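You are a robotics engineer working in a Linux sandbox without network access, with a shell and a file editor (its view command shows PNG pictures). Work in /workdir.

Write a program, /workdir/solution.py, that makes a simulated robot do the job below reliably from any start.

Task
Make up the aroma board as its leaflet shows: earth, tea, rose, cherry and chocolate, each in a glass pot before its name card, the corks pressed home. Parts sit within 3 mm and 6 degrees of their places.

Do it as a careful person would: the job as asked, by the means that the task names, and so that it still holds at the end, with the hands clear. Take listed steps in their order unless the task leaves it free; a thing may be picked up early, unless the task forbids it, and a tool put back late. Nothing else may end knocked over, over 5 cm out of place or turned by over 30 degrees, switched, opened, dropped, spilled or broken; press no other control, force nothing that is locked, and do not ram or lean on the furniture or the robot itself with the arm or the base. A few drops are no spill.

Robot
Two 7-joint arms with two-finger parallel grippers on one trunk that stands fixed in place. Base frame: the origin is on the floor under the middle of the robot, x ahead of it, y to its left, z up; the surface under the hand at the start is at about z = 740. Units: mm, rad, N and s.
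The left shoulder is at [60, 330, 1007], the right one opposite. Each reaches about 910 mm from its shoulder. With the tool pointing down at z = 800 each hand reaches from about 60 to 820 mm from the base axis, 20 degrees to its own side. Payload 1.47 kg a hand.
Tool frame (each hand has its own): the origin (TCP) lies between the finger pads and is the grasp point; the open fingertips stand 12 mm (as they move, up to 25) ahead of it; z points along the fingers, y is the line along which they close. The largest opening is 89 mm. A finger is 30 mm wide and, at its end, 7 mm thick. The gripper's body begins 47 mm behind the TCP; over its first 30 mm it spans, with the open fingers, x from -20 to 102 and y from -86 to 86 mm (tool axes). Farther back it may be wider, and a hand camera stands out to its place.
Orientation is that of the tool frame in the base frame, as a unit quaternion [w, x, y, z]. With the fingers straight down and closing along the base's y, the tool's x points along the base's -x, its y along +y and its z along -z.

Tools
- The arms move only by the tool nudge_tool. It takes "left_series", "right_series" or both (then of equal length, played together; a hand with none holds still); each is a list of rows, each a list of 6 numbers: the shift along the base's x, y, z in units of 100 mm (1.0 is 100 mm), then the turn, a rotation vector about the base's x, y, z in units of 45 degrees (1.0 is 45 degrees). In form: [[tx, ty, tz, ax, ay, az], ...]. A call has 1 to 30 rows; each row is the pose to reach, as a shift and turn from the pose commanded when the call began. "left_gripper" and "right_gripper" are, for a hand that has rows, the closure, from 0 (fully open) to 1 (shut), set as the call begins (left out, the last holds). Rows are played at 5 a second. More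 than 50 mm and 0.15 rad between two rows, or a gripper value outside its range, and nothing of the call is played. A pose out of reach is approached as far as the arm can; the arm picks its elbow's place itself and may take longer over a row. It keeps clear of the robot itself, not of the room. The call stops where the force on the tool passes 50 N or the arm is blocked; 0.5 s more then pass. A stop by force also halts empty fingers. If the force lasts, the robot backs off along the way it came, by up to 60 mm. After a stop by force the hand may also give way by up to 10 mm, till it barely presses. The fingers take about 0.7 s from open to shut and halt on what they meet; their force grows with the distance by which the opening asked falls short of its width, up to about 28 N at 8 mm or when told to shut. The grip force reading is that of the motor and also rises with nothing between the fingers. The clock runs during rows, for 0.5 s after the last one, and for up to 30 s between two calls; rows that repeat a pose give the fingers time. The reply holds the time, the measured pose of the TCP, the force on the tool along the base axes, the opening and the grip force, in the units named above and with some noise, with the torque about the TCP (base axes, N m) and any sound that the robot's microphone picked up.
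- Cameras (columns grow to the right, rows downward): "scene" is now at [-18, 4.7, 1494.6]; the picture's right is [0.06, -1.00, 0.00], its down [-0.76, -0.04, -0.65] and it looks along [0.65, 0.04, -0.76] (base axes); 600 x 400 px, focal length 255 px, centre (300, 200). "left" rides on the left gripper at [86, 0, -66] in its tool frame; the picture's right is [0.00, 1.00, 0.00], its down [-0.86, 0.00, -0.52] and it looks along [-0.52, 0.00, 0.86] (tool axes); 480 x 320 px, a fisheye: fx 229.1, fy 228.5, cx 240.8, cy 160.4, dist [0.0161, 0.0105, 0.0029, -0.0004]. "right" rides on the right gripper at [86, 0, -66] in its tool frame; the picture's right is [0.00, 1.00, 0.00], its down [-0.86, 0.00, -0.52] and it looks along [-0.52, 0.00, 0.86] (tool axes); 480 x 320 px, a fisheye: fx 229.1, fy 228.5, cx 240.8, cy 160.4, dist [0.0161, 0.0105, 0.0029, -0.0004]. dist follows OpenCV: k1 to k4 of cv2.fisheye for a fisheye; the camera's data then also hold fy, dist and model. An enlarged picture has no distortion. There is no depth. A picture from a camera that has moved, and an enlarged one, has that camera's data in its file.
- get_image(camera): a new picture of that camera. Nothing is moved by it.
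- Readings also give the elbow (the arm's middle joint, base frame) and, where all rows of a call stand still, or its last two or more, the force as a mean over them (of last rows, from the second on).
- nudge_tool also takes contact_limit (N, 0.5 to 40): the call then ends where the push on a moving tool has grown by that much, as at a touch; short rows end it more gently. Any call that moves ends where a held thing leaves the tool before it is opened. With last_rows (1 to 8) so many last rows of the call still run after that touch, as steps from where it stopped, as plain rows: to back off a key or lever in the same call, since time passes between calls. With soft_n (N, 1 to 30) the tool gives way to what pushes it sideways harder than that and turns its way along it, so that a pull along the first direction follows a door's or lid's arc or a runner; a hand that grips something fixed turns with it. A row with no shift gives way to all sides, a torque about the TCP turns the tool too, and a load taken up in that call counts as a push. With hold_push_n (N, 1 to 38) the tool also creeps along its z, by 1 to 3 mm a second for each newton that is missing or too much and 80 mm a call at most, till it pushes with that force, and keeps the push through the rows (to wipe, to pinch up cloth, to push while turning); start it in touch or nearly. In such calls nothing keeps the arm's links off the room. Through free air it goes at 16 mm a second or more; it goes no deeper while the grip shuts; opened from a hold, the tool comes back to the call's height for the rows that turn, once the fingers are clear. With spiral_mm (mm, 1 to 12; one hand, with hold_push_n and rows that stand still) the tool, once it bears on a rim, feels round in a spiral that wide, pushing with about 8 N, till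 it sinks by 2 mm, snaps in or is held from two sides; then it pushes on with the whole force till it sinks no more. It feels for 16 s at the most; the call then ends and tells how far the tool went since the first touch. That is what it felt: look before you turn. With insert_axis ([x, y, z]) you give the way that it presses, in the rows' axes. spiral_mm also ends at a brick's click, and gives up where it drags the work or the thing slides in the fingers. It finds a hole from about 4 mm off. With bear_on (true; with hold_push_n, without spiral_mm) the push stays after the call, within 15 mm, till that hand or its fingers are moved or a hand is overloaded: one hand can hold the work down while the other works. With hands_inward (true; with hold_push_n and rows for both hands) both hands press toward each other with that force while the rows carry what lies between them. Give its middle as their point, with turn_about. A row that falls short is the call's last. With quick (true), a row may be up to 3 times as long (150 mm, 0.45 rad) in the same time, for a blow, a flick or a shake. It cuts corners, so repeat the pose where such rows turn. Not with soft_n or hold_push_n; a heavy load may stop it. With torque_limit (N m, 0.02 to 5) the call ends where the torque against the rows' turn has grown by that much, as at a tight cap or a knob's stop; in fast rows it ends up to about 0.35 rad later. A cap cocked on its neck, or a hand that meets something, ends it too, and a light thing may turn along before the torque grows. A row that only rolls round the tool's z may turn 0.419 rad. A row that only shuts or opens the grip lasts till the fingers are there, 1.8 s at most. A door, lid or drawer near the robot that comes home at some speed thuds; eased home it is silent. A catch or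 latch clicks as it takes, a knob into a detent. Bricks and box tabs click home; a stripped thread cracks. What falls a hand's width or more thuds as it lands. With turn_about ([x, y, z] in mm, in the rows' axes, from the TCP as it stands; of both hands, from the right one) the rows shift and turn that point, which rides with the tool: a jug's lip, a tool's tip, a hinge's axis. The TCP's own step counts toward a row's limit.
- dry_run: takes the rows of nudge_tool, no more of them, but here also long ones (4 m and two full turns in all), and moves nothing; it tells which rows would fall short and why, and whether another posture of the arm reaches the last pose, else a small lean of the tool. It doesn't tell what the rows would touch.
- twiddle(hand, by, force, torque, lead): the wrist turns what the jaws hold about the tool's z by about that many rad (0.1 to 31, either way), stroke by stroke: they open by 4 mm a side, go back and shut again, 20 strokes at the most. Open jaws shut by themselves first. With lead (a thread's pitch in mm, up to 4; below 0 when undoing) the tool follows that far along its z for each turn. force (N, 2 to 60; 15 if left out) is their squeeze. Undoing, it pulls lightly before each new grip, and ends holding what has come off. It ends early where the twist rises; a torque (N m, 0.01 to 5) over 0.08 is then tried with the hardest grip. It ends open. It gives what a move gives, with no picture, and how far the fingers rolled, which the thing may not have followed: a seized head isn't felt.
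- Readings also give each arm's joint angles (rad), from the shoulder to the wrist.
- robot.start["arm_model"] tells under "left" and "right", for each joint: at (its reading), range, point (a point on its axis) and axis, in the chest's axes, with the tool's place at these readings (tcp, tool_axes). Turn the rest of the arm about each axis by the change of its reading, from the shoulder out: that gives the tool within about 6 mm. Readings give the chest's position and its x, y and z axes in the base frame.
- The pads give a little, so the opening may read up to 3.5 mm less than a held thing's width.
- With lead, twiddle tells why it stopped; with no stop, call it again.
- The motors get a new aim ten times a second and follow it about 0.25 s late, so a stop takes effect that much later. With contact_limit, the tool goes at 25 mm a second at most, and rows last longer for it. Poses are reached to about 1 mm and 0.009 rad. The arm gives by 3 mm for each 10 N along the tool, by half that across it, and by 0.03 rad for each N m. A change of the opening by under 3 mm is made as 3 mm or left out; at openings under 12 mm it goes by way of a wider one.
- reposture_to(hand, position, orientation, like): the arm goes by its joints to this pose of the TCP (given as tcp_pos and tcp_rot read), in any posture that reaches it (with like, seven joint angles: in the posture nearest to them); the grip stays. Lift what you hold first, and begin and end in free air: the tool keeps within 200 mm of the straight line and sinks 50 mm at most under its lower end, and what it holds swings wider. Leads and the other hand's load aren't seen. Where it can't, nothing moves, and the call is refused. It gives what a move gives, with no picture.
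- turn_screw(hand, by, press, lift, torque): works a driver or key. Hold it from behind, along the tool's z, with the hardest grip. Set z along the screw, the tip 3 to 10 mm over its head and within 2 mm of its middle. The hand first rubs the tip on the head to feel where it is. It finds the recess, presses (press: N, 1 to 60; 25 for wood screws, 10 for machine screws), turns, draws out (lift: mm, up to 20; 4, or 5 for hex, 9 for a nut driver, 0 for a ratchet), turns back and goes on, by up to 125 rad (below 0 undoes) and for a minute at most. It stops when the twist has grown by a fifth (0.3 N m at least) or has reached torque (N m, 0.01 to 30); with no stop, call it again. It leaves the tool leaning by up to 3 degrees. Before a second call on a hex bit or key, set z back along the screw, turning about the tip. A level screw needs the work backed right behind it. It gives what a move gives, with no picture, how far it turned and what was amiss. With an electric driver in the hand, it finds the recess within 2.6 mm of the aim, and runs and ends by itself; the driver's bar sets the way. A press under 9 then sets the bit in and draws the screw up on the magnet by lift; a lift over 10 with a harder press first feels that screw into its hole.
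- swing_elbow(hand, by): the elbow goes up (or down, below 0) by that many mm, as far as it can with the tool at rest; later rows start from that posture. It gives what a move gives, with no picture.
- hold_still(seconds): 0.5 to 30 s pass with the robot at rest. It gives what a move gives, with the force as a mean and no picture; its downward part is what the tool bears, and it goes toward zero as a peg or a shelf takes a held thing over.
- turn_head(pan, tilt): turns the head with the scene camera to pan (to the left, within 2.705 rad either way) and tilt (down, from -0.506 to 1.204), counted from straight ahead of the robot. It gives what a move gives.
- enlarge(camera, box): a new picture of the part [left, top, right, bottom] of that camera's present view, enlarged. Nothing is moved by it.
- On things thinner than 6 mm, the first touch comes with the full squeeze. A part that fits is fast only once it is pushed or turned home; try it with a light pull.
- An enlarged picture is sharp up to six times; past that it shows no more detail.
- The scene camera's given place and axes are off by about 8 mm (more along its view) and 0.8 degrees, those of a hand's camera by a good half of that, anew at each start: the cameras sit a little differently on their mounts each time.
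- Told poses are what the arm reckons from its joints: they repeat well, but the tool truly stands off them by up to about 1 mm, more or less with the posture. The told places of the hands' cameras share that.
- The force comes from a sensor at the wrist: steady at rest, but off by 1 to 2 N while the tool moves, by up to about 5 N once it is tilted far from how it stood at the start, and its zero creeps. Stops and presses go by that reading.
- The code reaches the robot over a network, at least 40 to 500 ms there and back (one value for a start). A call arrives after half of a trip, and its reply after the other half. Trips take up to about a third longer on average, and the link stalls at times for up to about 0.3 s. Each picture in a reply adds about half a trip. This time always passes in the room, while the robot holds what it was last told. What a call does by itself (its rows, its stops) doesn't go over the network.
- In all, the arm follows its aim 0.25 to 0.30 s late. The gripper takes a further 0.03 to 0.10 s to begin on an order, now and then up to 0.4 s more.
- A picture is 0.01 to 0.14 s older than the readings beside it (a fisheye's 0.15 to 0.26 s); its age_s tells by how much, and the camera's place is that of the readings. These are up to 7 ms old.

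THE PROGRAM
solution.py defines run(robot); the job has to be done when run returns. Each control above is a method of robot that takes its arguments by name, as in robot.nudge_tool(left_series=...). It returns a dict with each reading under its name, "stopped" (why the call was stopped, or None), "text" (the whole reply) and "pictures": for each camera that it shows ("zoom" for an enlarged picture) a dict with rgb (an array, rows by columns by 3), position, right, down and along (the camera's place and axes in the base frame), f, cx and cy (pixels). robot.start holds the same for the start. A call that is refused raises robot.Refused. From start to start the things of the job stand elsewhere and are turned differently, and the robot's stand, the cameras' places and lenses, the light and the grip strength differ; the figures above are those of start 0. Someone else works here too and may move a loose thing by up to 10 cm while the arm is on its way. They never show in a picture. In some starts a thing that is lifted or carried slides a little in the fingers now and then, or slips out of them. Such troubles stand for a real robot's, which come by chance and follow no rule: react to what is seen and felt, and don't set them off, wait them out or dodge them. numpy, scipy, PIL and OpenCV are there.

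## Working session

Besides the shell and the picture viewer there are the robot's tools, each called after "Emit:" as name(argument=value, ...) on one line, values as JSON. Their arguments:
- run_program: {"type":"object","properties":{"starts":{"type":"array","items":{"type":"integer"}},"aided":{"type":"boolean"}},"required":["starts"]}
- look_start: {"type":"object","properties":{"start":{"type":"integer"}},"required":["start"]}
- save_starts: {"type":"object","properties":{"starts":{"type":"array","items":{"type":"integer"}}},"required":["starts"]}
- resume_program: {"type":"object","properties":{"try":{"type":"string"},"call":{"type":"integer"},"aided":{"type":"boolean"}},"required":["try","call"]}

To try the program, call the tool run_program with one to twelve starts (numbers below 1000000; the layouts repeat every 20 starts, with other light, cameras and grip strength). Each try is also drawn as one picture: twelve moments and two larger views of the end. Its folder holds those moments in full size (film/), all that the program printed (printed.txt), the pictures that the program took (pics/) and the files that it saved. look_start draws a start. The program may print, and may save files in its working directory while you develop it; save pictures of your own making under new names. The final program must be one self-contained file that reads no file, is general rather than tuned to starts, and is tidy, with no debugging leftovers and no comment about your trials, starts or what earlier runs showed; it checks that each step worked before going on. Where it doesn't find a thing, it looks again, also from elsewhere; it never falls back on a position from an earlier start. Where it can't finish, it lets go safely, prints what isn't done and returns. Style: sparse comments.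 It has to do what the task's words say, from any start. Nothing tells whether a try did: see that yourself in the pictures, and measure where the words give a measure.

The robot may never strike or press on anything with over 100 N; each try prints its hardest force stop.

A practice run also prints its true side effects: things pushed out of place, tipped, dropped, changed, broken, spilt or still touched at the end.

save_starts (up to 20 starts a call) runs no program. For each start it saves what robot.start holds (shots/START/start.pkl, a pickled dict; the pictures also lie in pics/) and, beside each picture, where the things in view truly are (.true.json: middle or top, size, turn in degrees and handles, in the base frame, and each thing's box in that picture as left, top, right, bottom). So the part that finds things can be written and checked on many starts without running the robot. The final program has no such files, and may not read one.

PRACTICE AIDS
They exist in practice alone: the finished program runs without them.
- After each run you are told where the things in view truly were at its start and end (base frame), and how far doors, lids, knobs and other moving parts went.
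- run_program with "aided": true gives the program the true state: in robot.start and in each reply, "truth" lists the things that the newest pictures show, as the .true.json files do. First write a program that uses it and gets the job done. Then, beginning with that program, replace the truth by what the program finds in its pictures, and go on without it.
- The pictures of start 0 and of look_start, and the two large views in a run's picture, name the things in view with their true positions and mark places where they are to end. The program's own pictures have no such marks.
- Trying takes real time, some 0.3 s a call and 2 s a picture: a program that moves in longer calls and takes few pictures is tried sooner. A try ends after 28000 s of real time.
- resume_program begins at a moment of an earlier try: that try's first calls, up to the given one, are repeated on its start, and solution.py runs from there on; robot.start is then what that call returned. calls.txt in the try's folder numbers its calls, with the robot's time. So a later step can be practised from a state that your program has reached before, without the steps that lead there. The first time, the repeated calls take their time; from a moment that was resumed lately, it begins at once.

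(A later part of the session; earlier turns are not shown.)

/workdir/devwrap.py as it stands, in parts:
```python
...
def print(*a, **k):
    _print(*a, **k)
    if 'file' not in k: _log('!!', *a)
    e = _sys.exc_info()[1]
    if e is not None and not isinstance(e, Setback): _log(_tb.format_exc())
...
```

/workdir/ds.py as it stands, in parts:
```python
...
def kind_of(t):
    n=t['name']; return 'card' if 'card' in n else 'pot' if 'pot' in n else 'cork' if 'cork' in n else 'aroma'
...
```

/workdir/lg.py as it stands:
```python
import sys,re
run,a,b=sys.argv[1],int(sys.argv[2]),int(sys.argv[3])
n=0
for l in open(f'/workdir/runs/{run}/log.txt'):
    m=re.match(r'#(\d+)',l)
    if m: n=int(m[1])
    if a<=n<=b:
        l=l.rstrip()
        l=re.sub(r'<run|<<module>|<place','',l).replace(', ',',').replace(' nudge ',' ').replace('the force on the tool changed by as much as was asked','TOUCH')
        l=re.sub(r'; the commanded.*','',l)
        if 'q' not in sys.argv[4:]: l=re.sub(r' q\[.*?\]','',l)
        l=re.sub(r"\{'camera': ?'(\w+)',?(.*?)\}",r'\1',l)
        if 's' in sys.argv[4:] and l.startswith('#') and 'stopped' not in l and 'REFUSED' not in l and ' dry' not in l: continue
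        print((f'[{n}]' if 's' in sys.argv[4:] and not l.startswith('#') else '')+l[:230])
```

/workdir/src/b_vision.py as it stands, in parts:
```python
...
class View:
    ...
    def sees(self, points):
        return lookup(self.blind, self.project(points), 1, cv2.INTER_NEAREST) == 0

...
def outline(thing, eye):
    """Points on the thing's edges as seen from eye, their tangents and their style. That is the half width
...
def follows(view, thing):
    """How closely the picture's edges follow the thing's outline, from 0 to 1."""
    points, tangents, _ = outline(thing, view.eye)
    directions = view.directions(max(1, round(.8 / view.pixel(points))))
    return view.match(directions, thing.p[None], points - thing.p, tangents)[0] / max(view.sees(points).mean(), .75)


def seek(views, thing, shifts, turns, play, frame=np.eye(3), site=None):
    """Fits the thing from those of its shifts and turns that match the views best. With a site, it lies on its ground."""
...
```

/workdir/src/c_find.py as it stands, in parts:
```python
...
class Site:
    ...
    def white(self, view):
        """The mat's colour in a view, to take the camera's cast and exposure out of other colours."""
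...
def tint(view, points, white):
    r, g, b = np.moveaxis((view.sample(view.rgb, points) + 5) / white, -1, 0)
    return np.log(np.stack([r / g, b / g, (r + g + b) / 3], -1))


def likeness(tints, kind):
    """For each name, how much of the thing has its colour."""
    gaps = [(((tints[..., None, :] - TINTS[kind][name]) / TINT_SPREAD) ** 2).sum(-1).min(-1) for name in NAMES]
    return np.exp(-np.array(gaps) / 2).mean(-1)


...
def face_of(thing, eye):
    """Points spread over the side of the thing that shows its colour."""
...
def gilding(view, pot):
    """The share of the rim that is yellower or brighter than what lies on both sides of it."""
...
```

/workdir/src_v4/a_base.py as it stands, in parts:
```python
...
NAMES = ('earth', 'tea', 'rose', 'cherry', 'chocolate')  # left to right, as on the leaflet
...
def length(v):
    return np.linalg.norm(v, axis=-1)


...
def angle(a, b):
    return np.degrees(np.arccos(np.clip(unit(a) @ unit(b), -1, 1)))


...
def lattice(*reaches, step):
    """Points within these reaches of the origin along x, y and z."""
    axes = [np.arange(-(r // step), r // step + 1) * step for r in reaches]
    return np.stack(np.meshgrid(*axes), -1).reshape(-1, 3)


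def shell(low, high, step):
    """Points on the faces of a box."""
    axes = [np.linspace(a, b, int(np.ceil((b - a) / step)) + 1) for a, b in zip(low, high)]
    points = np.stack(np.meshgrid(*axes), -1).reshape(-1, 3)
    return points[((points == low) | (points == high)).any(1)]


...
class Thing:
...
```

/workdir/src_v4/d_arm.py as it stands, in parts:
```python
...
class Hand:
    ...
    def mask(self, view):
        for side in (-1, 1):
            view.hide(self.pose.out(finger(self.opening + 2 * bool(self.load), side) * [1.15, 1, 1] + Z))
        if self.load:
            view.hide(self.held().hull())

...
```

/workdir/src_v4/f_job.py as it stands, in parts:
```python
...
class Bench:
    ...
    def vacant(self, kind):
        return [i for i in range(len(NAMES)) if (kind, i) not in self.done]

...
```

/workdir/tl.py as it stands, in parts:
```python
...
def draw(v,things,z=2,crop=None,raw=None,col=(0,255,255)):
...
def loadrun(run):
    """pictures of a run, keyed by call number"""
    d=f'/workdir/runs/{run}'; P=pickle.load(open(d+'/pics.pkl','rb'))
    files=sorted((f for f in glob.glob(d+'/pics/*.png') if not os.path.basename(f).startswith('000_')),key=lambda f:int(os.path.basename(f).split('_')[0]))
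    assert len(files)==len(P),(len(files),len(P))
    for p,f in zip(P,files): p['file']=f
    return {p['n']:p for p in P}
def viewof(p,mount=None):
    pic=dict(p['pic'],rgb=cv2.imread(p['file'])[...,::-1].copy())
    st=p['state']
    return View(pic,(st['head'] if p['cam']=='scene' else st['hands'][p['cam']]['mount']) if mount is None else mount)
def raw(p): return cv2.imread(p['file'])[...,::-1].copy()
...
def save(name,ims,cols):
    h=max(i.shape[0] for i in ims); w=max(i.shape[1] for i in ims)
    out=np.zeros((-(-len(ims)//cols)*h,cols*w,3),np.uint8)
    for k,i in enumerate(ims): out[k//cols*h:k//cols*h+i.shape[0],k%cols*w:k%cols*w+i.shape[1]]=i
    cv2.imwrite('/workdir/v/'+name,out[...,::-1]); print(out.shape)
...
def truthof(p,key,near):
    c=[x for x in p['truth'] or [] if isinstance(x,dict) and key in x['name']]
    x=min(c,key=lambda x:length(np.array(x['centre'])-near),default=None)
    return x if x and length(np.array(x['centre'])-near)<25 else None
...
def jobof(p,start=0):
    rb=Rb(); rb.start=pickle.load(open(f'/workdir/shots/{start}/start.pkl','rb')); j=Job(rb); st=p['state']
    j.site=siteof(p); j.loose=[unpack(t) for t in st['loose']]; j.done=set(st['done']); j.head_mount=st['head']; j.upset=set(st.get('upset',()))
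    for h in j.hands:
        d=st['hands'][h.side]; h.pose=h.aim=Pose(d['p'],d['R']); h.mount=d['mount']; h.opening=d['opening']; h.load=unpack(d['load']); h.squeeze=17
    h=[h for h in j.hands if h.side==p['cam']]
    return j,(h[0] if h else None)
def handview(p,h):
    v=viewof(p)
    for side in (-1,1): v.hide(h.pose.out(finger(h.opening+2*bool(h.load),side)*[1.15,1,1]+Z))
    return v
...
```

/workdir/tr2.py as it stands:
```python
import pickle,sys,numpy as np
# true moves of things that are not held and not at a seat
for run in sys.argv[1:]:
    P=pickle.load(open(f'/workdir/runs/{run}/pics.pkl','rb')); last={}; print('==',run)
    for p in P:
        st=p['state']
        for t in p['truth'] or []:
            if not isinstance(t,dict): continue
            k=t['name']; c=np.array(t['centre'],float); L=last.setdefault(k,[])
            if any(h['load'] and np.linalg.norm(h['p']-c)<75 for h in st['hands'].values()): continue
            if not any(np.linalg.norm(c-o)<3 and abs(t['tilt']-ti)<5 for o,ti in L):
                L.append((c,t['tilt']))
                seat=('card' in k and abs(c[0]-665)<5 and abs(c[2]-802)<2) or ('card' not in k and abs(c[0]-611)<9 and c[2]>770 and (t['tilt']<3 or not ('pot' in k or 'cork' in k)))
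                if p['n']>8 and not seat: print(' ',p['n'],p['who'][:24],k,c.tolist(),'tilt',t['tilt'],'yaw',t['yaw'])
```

View /workdir/v/a.png

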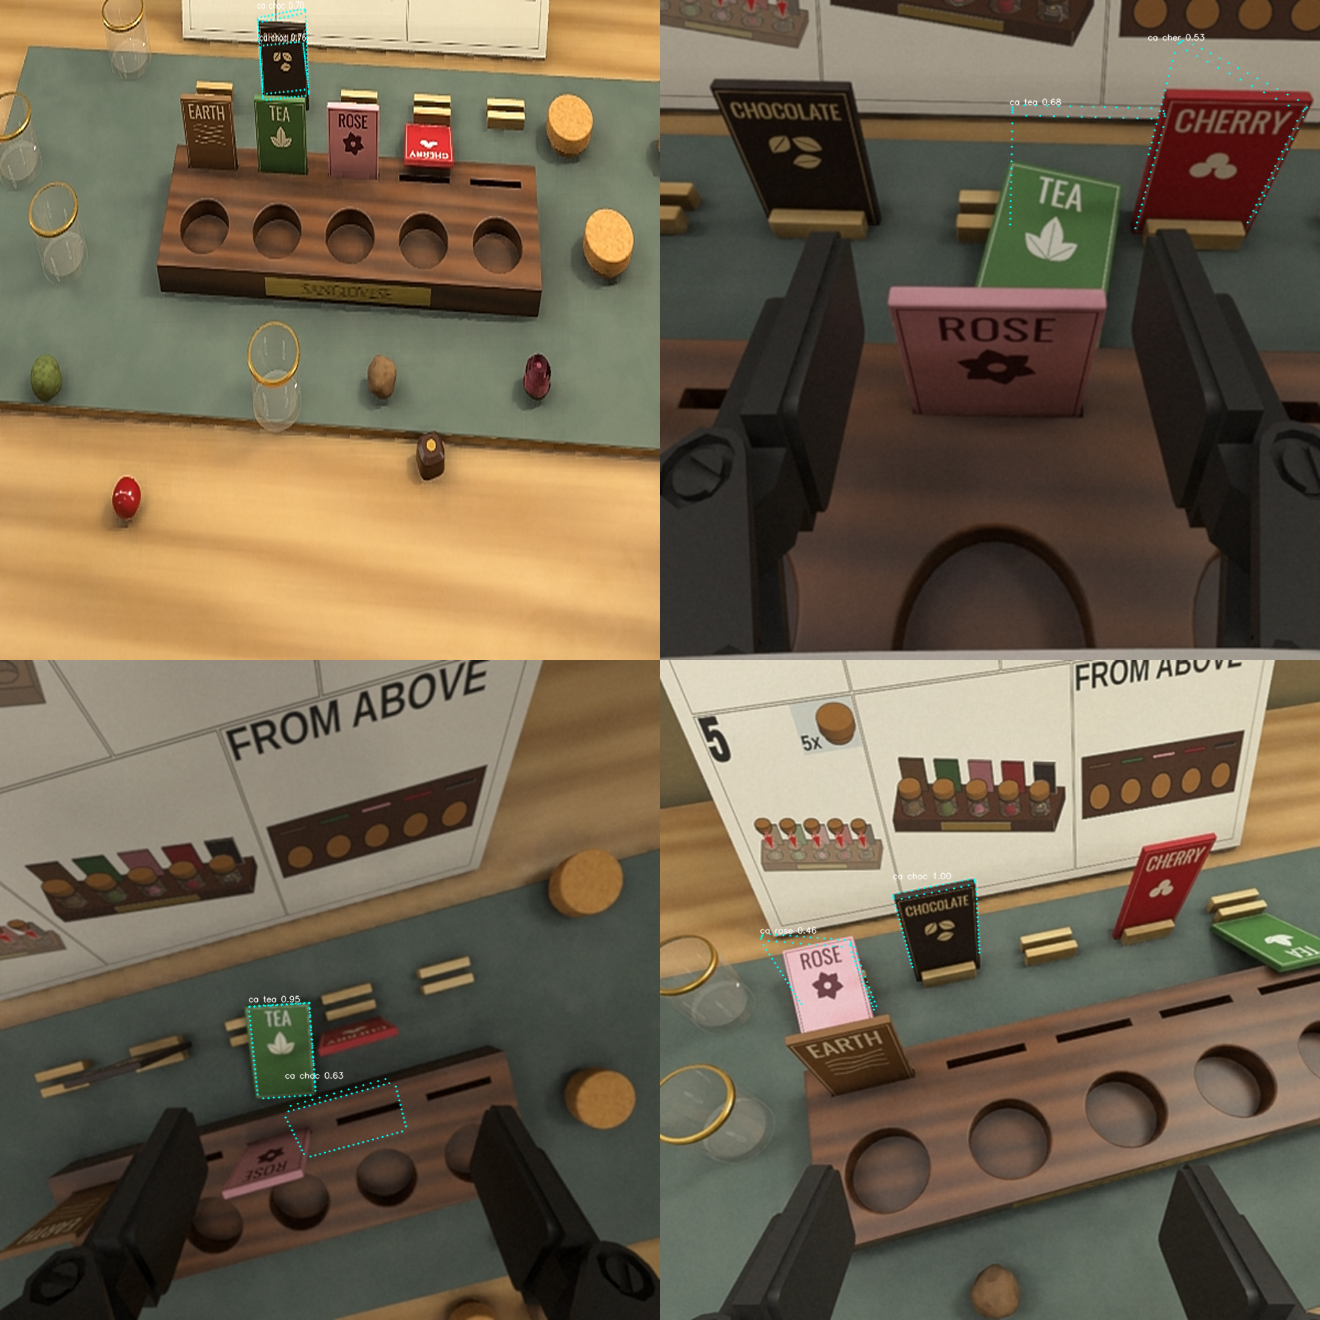

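```bash
cd /workdir; for r in 014_start2 014_start10 014_start5; do echo == $r; python lg.py $r 0 2000 s | grep -v "^\[[0-9]*\]      " | grep -B4 -A6 '!! [a-z]' | cut -c1-190; python tr2.py $r; done
```

```text
== 014_start2
[491]  * find_seat [610.4,2.1,776.8] board@[611.4,-0.8,776.8] rot[0.0,-0.0,0.2] s0.89 q0.00
[500]  * seen_seated aroma:rose@[612.7,4.6,776.8] rot[0.0,-0.0,0.2] s1.00 q0.00 k1.00 off[1.3,5.4,0.0] TRUE d[1.7,2.6,-3.2] tilt0 yaw113.0
[500]  * choose ==== aroma 3 aroma:cherry@[513.4,-103.9,760.7] rot[0.0,0.0,0.0] s1.00 q0.94 k0.94 right cost0.6 aside=False
[503]  * spot aroma:cherry@[513.2,-104.4,760.7] rot[0.0,0.0,0.0] s1.00 q0.92 k0.93 TRUE d[1.2,1.6,-0.3] tilt0 yaw40.0
[506]!! cherry aroma: the aroma has moved
[507]  * choose ==== aroma 3 aroma:cherry@[513.2,-104.4,760.7] rot[0.0,0.0,0.0] s1.00 q0.92 k0.93 right cost0.5 aside=False
[510]  * spot aroma:cherry@[532.8,-46.2,760.7] rot[0.0,0.0,0.0] s1.00 q0.95 k0.94 TRUE d[0.8,1.8,-0.3] tilt0 yaw22.0
[513]  * confirm aroma:cherry@[532.9,-46.7,760.8] rot[0.0,0.0,0.0] s1.00 q0.95 k0.95 TRUE d[0.9,1.3,-0.2] tilt0 yaw22.0
[518]  * fetch cost0.3 width22.4 head15 aside=False L0 load aroma:cherry@[-0.2,0.0,19.2] rot[180.0,0.0,0.0] s1.00 q0.95 k0.95
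[522]  * find_seat None
[527]  * survey
[527]!! cherry aroma: the seat for the aroma is not where it was
[530]  * find_seat [611.5,-69.8,776.8] board@[611.4,-0.8,776.8] rot[0.0,-0.0,0.2] s0.89 q0.00
[539]  * seen_seated aroma:cherry@[609.7,-69.0,776.7] rot[0.0,-0.0,0.2] s1.00 q0.00 k0.95 off[-1.9,3.8,-0.1] TRUE d[1.7,2.0,-1.3] tilt0 yaw10.0
[539]  * choose ==== aroma 4 aroma:chocolate@[467.3,-206.1,750.9] rot[0.0,0.0,0.0] s0.94 q0.74 k1.07 left cost4.3 aside=False
[544]  * spot aroma:chocolate@[464.4,-210.2,750.7] rot[0.0,0.0,0.0] s0.97 q0.59 k0.94 TRUE d[-1.6,-1.2,1.7] tilt0 yaw-75.0
[547]  * confirm aroma:chocolate@[464.8,-209.9,750.8] rot[0.0,0.0,0.0] s0.97 q0.59 k0.93 TRUE d[-1.2,-0.9,1.8] tilt0 yaw-75.0
[552]  * fetch cost4.3 width22.7 head0 aside=False L30 load aroma:chocolate@[-6.0,0.0,22.8] rot[173.9,0.0,46.6] s0.97 q0.59 k0.93
== 014_start2
  506 look<confirm<fetch cherry [532.0, -48.0, 761.0] tilt 0 yaw 22.0
== 014_start10
[371]  * seen_seated aroma:earth@[610.7,144.7,776.1] rot[0.0,-0.0,0.2] s1.00 q0.00 k1.06 off[1.4,0.1,0.1] TRUE d[0.7,0.7,-1.9] tilt0 yaw34.0
[371]  * choose ==== aroma 1 aroma:tea@[446.8,107.8,750.7] rot[0.0,0.0,0.0] s1.00 q0.91 k1.09 left cost0.6 aside=False
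[374]  * spot aroma:tea@[447.4,107.4,750.1] rot[0.0,0.0,0.0] s1.00 q0.97 k1.08 TRUE d[0.4,0.4,0.1] tilt0 yaw31.0
[377]  * confirm aroma:tea@[448.5,107.4,750.0] rot[0.0,0.0,0.0] s1.00 q0.97 k1.09 TRUE d[1.5,0.4,-0.0] tilt0 yaw31.0
[384]!! tea aroma: the aroma is not between the fingers
[385]  * choose ==== aroma 1 aroma:tea@[448.5,107.4,750.0] rot[0.0,0.0,0.0] s1.00 q0.97 k1.09 left cost0.6 aside=False
[388]  * spot aroma:tea@[411.7,174.2,750.1] rot[0.0,0.0,0.0] s1.00 q0.97 k1.10 TRUE d[0.7,-0.8,0.1] tilt0 yaw32.0
[391]  * confirm aroma:tea@[412.9,174.9,750.0] rot[0.0,0.0,0.0] s1.00 q0.97 k1.11 TRUE d[1.9,-0.1,-0.0] tilt0 yaw32.0
[396]  * fetch cost1.0 width26.3 head-15 aside=False L0 load aroma:tea@[0.1,0.0,18.8] rot[180.0,0.0,0.0] s1.00 q0.97 k1.11
[400]  * find_seat [610.6,72.7,776.0] board@[609.9,0.6,776.0] rot[0.0,-0.0,0.2] s0.92 q0.00
[409]  * seen_seated aroma:tea@[608.7,73.3,776.1] rot[0.0,-0.0,0.2] s1.00 q0.00 k1.08 off[-1.0,0.7,0.1] TRUE d[0.7,0.3,-0.9] tilt0 yaw25.0
== 014_start10
  388 look<view_of<spot<fetch pressed tea ball [411.0, 175.0, 750.0] tilt 0 yaw 32.0
== 014_start5
[337]  * spot pot@[764.8,287.3,774.2] rot[0.0,0.0,0.0] s1.00 q1.09 TRUE d[0.8,-0.7,-1.8] tilt0 yaw20.0
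[340]  * confirm pot@[764.2,287.5,774.9] rot[0.0,0.0,0.0] s1.00 q1.09 TRUE d[0.2,-0.5,-1.1] tilt0 yaw20.0
[344]  * fetch cost0.4 width46.0 head0 aside=False L25 load pot@[-10.4,0.0,23.3] rot[175.7,0.0,39.0] s1.00 q1.09
#346 t631.1 l move<travel<approach<insert [764.2,287.1,853.9] e[-0.0,-0.4,0.7] F[0.3,0.0,0.1] w41.6/0.0 stopped in row 3 (left hand): the held thing left the tool
[346]!! cherry pot: the pot has slipped out
[350]  * scan [764.6,287.1,758.8]
[350]  * choose ==== pot 3 pot@[764.5,285.1,773.3] rot[0.0,0.0,0.0] s1.00 q1.08 left cost0.4 aside=False
[353]  * spot pot@[764.7,285.1,774.3] rot[0.0,0.0,0.0] s1.00 q1.08 TRUE d[0.7,-0.9,-1.7] tilt0 yaw17.0
[356]  * confirm pot@[764.3,285.2,774.9] rot[0.0,0.0,0.0] s1.00 q1.08 TRUE d[0.3,-0.8,-1.1] tilt0 yaw17.0
[360]  * fetch cost0.4 width46.0 head0 aside=False L25 load pot@[-10.8,0.0,22.7] rot[175.7,0.0,39.0] s1.00 q1.08
[366]  * check_load pot@[-11.1,1.2,23.2] rot[-176.2,-0.0,-36.8] s1.00 q1.08 TRUE d[1.3,-1.2,0.3] tilt2 yaw-3.0
--
[650]  * spot cork@[546.3,-332.8,761.7] rot[0.0,0.0,0.0] s1.00 q1.09
[653]  * confirm cork@[546.8,-332.9,761.4] rot[0.0,0.0,0.0] s1.00 q1.09
[657]  * fetch cost0.6 width47.0 head0 aside=False L10 load cork@[-0.9,0.0,25.3] rot[179.3,0.0,15.7] s1.00 q1.09
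#660 t1184.4 r move<travel<approach<insert [543.4,-286.3,838.0] e[-1.0,-198.5,-29.8] F[0.0,-0.5,-1.2] w43.6/0.0 stopped in row 3 (right hand): the held thing left the tool
[660]!! cherry cork: the cork has slipped out
[664]  * scan [546.8,-286.1,759.3]
[664]  * choose ==== cork 3 cork@[545.0,-317.2,761.5] rot[0.0,0.0,0.0] s1.00 q1.08 right cost0.6 aside=False
[667]  * spot cork@[545.4,-317.3,761.6] rot[0.0,0.0,0.0] s1.00 q1.08
[670]  * confirm cork@[545.4,-317.2,761.5] rot[0.0,0.0,0.0] s1.00 q1.08
[674]  * fetch cost0.6 width47.0 head0 aside=False L10 load cork@[-0.5,0.0,24.7] rot[179.3,0.0,15.7] s1.00 q1.08
[678]  * check_load cork@[0.6,-0.8,24.4] rot[179.2,-0.0,16.1] s0.73 q1.08
== 014_start5
```

```bash
cd /workdir; cat > x9.py <<'E'
from ds import *
ims=[]
P=loadrun('014_start2')
for n in (522,530):
    p=P[n]; j,h=jobof(p); v=viewof(p); h.mask(v)
    seat=Thing('pot', j.seat('pot', 3))
    pot = seek([v], seat, lattice(8, 8, 0, step=2), [np.eye(3)], [6, 6, 1, .5, .5, .01])
    print(pot.support,pot.p-seat.p,gilding(v,pot),v.sees(outline(pot,v.eye)[0]).mean())
    im=raw(p); im[v.blind>0]//=2
    ims.append(cv2.resize(draw(v,[pot],raw=im),(660,660)))
save('a.png',ims,2)
E
python x9.py; python lg.py 014_start2 518 531 | cut -c1-170 | grep -v "^      "
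```

```text
0.44706510446687703 [-1.42  1.78  0.33] 0.6388888888888888 0.75
1.0 [-0.13  3.04 -1.5 ] 1.0 0.7291666666666666
(660, 1320, 3)
#518 t695.2 r move<fetch [532.8,-47.3,799.7] e[-0.1,-0.6,-0.1] F[0.6,0.4,0.1] w21.2/12.8
  * fetch cost0.3 width22.4 head15 aside=False L0 load aroma:cherry@[-0.2,0.0,19.2] rot[180.0,0.0,0.0] s1.00 q0.95 k0.95
#520 t696.5 r move<travel<approach<drop_in [533.0,-46.3,823.1] e[0.2,0.6,-0.0] F[0.5,0.4,0.1] w21.2/12.6
#521 t698.1 r move<travel<approach<drop_in [533.8,-94.4,862.1] e[0.3,-0.3,0.1] F[0.7,0.4,0.3] w21.2/12.8
#522 pic right look<approach<drop_in<put_in
  * find_seat None
#523 t700.3 r rise<park<survey [534.0,-94.1,970.1] e[0.4,0.1,0.1] F[0.5,0.5,0.1] w21.2/12.8
#524 t701.7 r repos reposture<park<survey<approach [519.1,-522.1,1060.7] e[-0.9,-2.1,0.7] F[0.5,0.2,0.1] w21.2/12.9
#525 pic scene head_view<survey<approach<drop_in
#526 pic scene head_view<survey<approach<drop_in
#527 pic scene head_view<survey<approach<drop_in
  * survey
!! cherry aroma: the seat for the aroma is not where it was
#529 t711.7 r move<travel<approach<drop_in [533.5,-93.9,862.2] e[0.0,0.2,0.2] F[0.3,0.5,0.2] w21.2/12.4
#530 pic right look<approach<drop_in<put_in
  * find_seat [611.5,-69.8,776.8] board@[611.4,-0.8,776.8] rot[0.0,-0.0,0.2] s0.89 q0.00
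```

View /workdir/v/a.png

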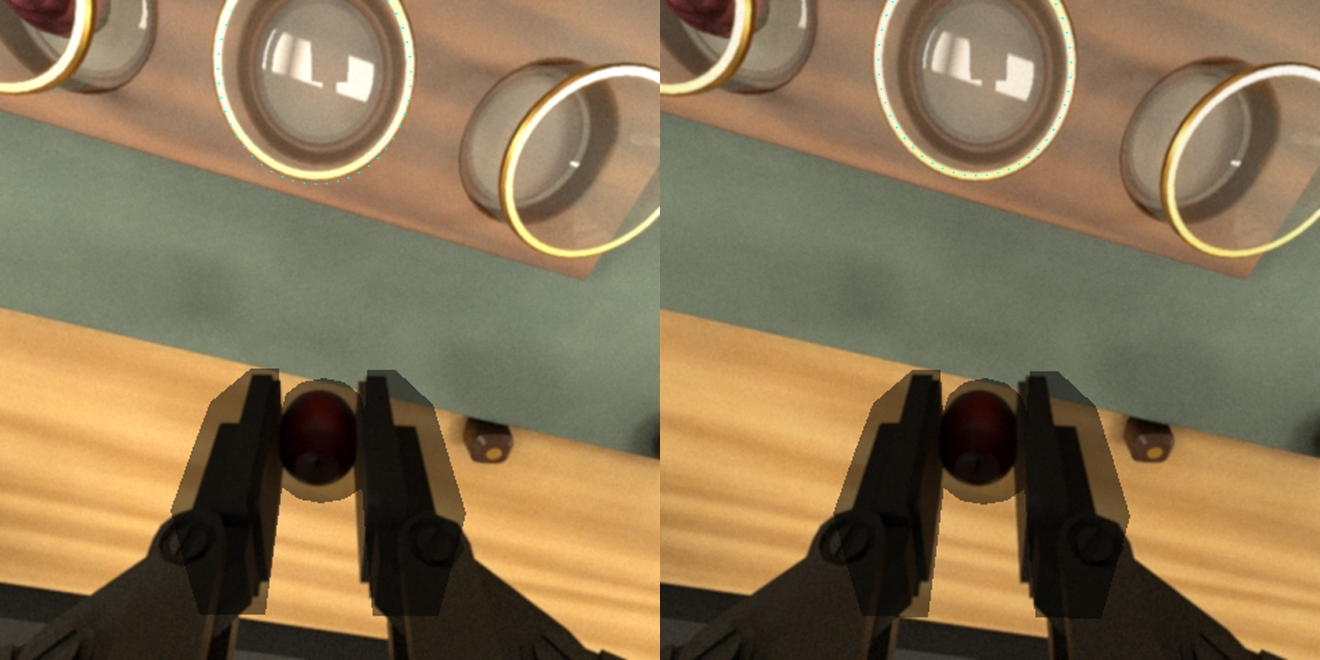

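```bash
cd /workdir; cat > x10.py <<'E'
from ds import *
import collections
R=collections.defaultdict(list)
fit0=fit
for run in sys.argv[1:]:
    P=loadrun(run)
    for n,p in P.items():
        if p['cam']=='scene' or not p['state']['board']: continue
        j,h=jobof(p); who=p['who']
        if 'approach' in who and h.load and h.load.kind in('aroma','cork'):
            v=viewof(p); h.mask(v); i=j.vacant(h.load.kind)[0]; seat=Thing('pot',j.seat('pot',i))
            if not truthof(p,'pot',seat.p): continue
            for reach in (2.5,4):
                fit=lambda v,t,play,r,fr: fit0(v,t,play,reach,fr)
                pot=seek([v],seat,lattice(8,8,0,step=2),[np.eye(3)],[6,6,1,.5,.5,.01]); R['seat',reach].append((pot.support,gilding(v,pot)))
            fit=fit0
        if 'inspect' in who or 'calib' in who or 'scan' in who:
            v=handview(p,h); w=j.site.white(v)
            for i in range(5):
                s=j.seat('aroma',i)
                if not v.sees(s.p+shell([-23,-23,0],[23,23,36],23)).all() or angle(v.eye-s.p,Z)>22 or length(v.eye-s.p)>230: continue
                T=[t for t in p['truth'] if isinstance(t,dict) and length((t['centre']-s.p)[:2])<12]
                has={kind_of(t) for t in T}
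                if ('cork',i) in j.done or ('aroma',4) in j.done: continue
                if 'pot' in has:
                    seat=Thing('aroma',s,NAMES[i]); a=seek([v], seat, lattice(8, 8, 0, step=1), [np.eye(3)], [6, 6, 1.5, .01, .01, 2])
                    tt=tint(v,face_of(a,v.eye),w)
                    R['aroma',NAMES[i],'aroma' in has].append((a.support,follows(v,a),likeness(tt,'aroma')[i],*np.median(tt,0)))
                seat=Thing('pot',j.seat('pot',i)); a=seek([v], seat, lattice(4, 4, 0, step=1), [np.eye(3)], [6, 6, 3, 4, 4, 2])
                R['pot','pot' in has].append((a.support,gilding(v,a)))
for k in sorted(R,key=str):
    a=np.array(R[k]); print(k,len(a),'min',a.min(0),'med',np.median(a,0),'max',a.max(0))
E
python x10.py 014_start2 014_start5 014_start6 014_start10 014_start11 014_start17
```

```text
('aroma', 'cherry', False) 4 min [0.57 0.42 0.   0.19 0.   0.01] med [0.67 0.57 0.   0.2  0.01 0.14] max [0.81 0.61 0.   0.2  0.01 0.18]
('aroma', 'cherry', True) 7 min [ 0.47  0.22  0.    0.42 -0.49 -0.38] med [ 1.    0.94  0.38  1.45  0.09 -0.33] max [1.   0.96 0.49 1.55 0.1  0.43]
('aroma', 'chocolate', False) 1 min [0.6  0.58 0.02 0.19 0.01 0.15] med [0.6  0.58 0.02 0.19 0.01 0.15] max [0.6  0.58 0.02 0.19 0.01 0.15]
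('aroma', 'chocolate', True) 4 min [ 0.91  0.79  0.09  0.23 -0.17 -0.81] med [ 0.97  0.81  0.32  0.32 -0.06 -0.32] max [1.   0.9  0.76 0.48 0.01 0.12]
('aroma', 'earth', False) 2 min [0.8  0.61 0.02 0.19 0.02 0.03] med [0.82 0.63 0.03 0.19 0.02 0.06] max [0.83 0.64 0.03 0.19 0.02 0.08]
('aroma', 'earth', True) 8 min [ 0.32  0.26  0.03  0.28 -0.49 -0.19] med [ 1.    0.86  0.88  0.37 -0.23 -0.13] max [ 1.    0.9   0.93  0.41 -0.22  0.4 ]
('aroma', 'rose', False) 2 min [0.6  0.49 0.01 0.18 0.01 0.05] med [0.61 0.5  0.01 0.18 0.02 0.07] max [0.62 0.51 0.01 0.19 0.02 0.09]
('aroma', 'rose', True) 8 min [ 0.36  0.21  0.    0.41 -0.49 -0.93] med [ 1.    0.92  0.36  0.86  0.26 -0.77] max [1.   0.94 0.49 0.92 0.29 0.47]
('aroma', 'tea', False) 3 min [0.6  0.54 0.   0.19 0.01 0.04] med [0.79 0.59 0.   0.2  0.01 0.05] max [0.8  0.6  0.   0.2  0.01 0.08]
('aroma', 'tea', True) 8 min [ 0.3   0.21  0.    0.03 -0.49 -0.21] med [ 1.    0.92  0.83  0.03 -0.41 -0.14] max [ 1.    0.94  0.86  0.43 -0.4   0.49]
('pot', False) 44 min [0.11 0.  ] med [0.5  0.08] max [0.9  0.35]
('pot', True) 47 min [0.27 0.  ] med [1. 1.] max [1. 1.]
('seat', 2.5) 61 min [0.45 0.64] med [1. 1.] max [1. 1.]
('seat', 4) 61 min [0.45 0.64] med [1. 1.] max [1. 1.]
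```

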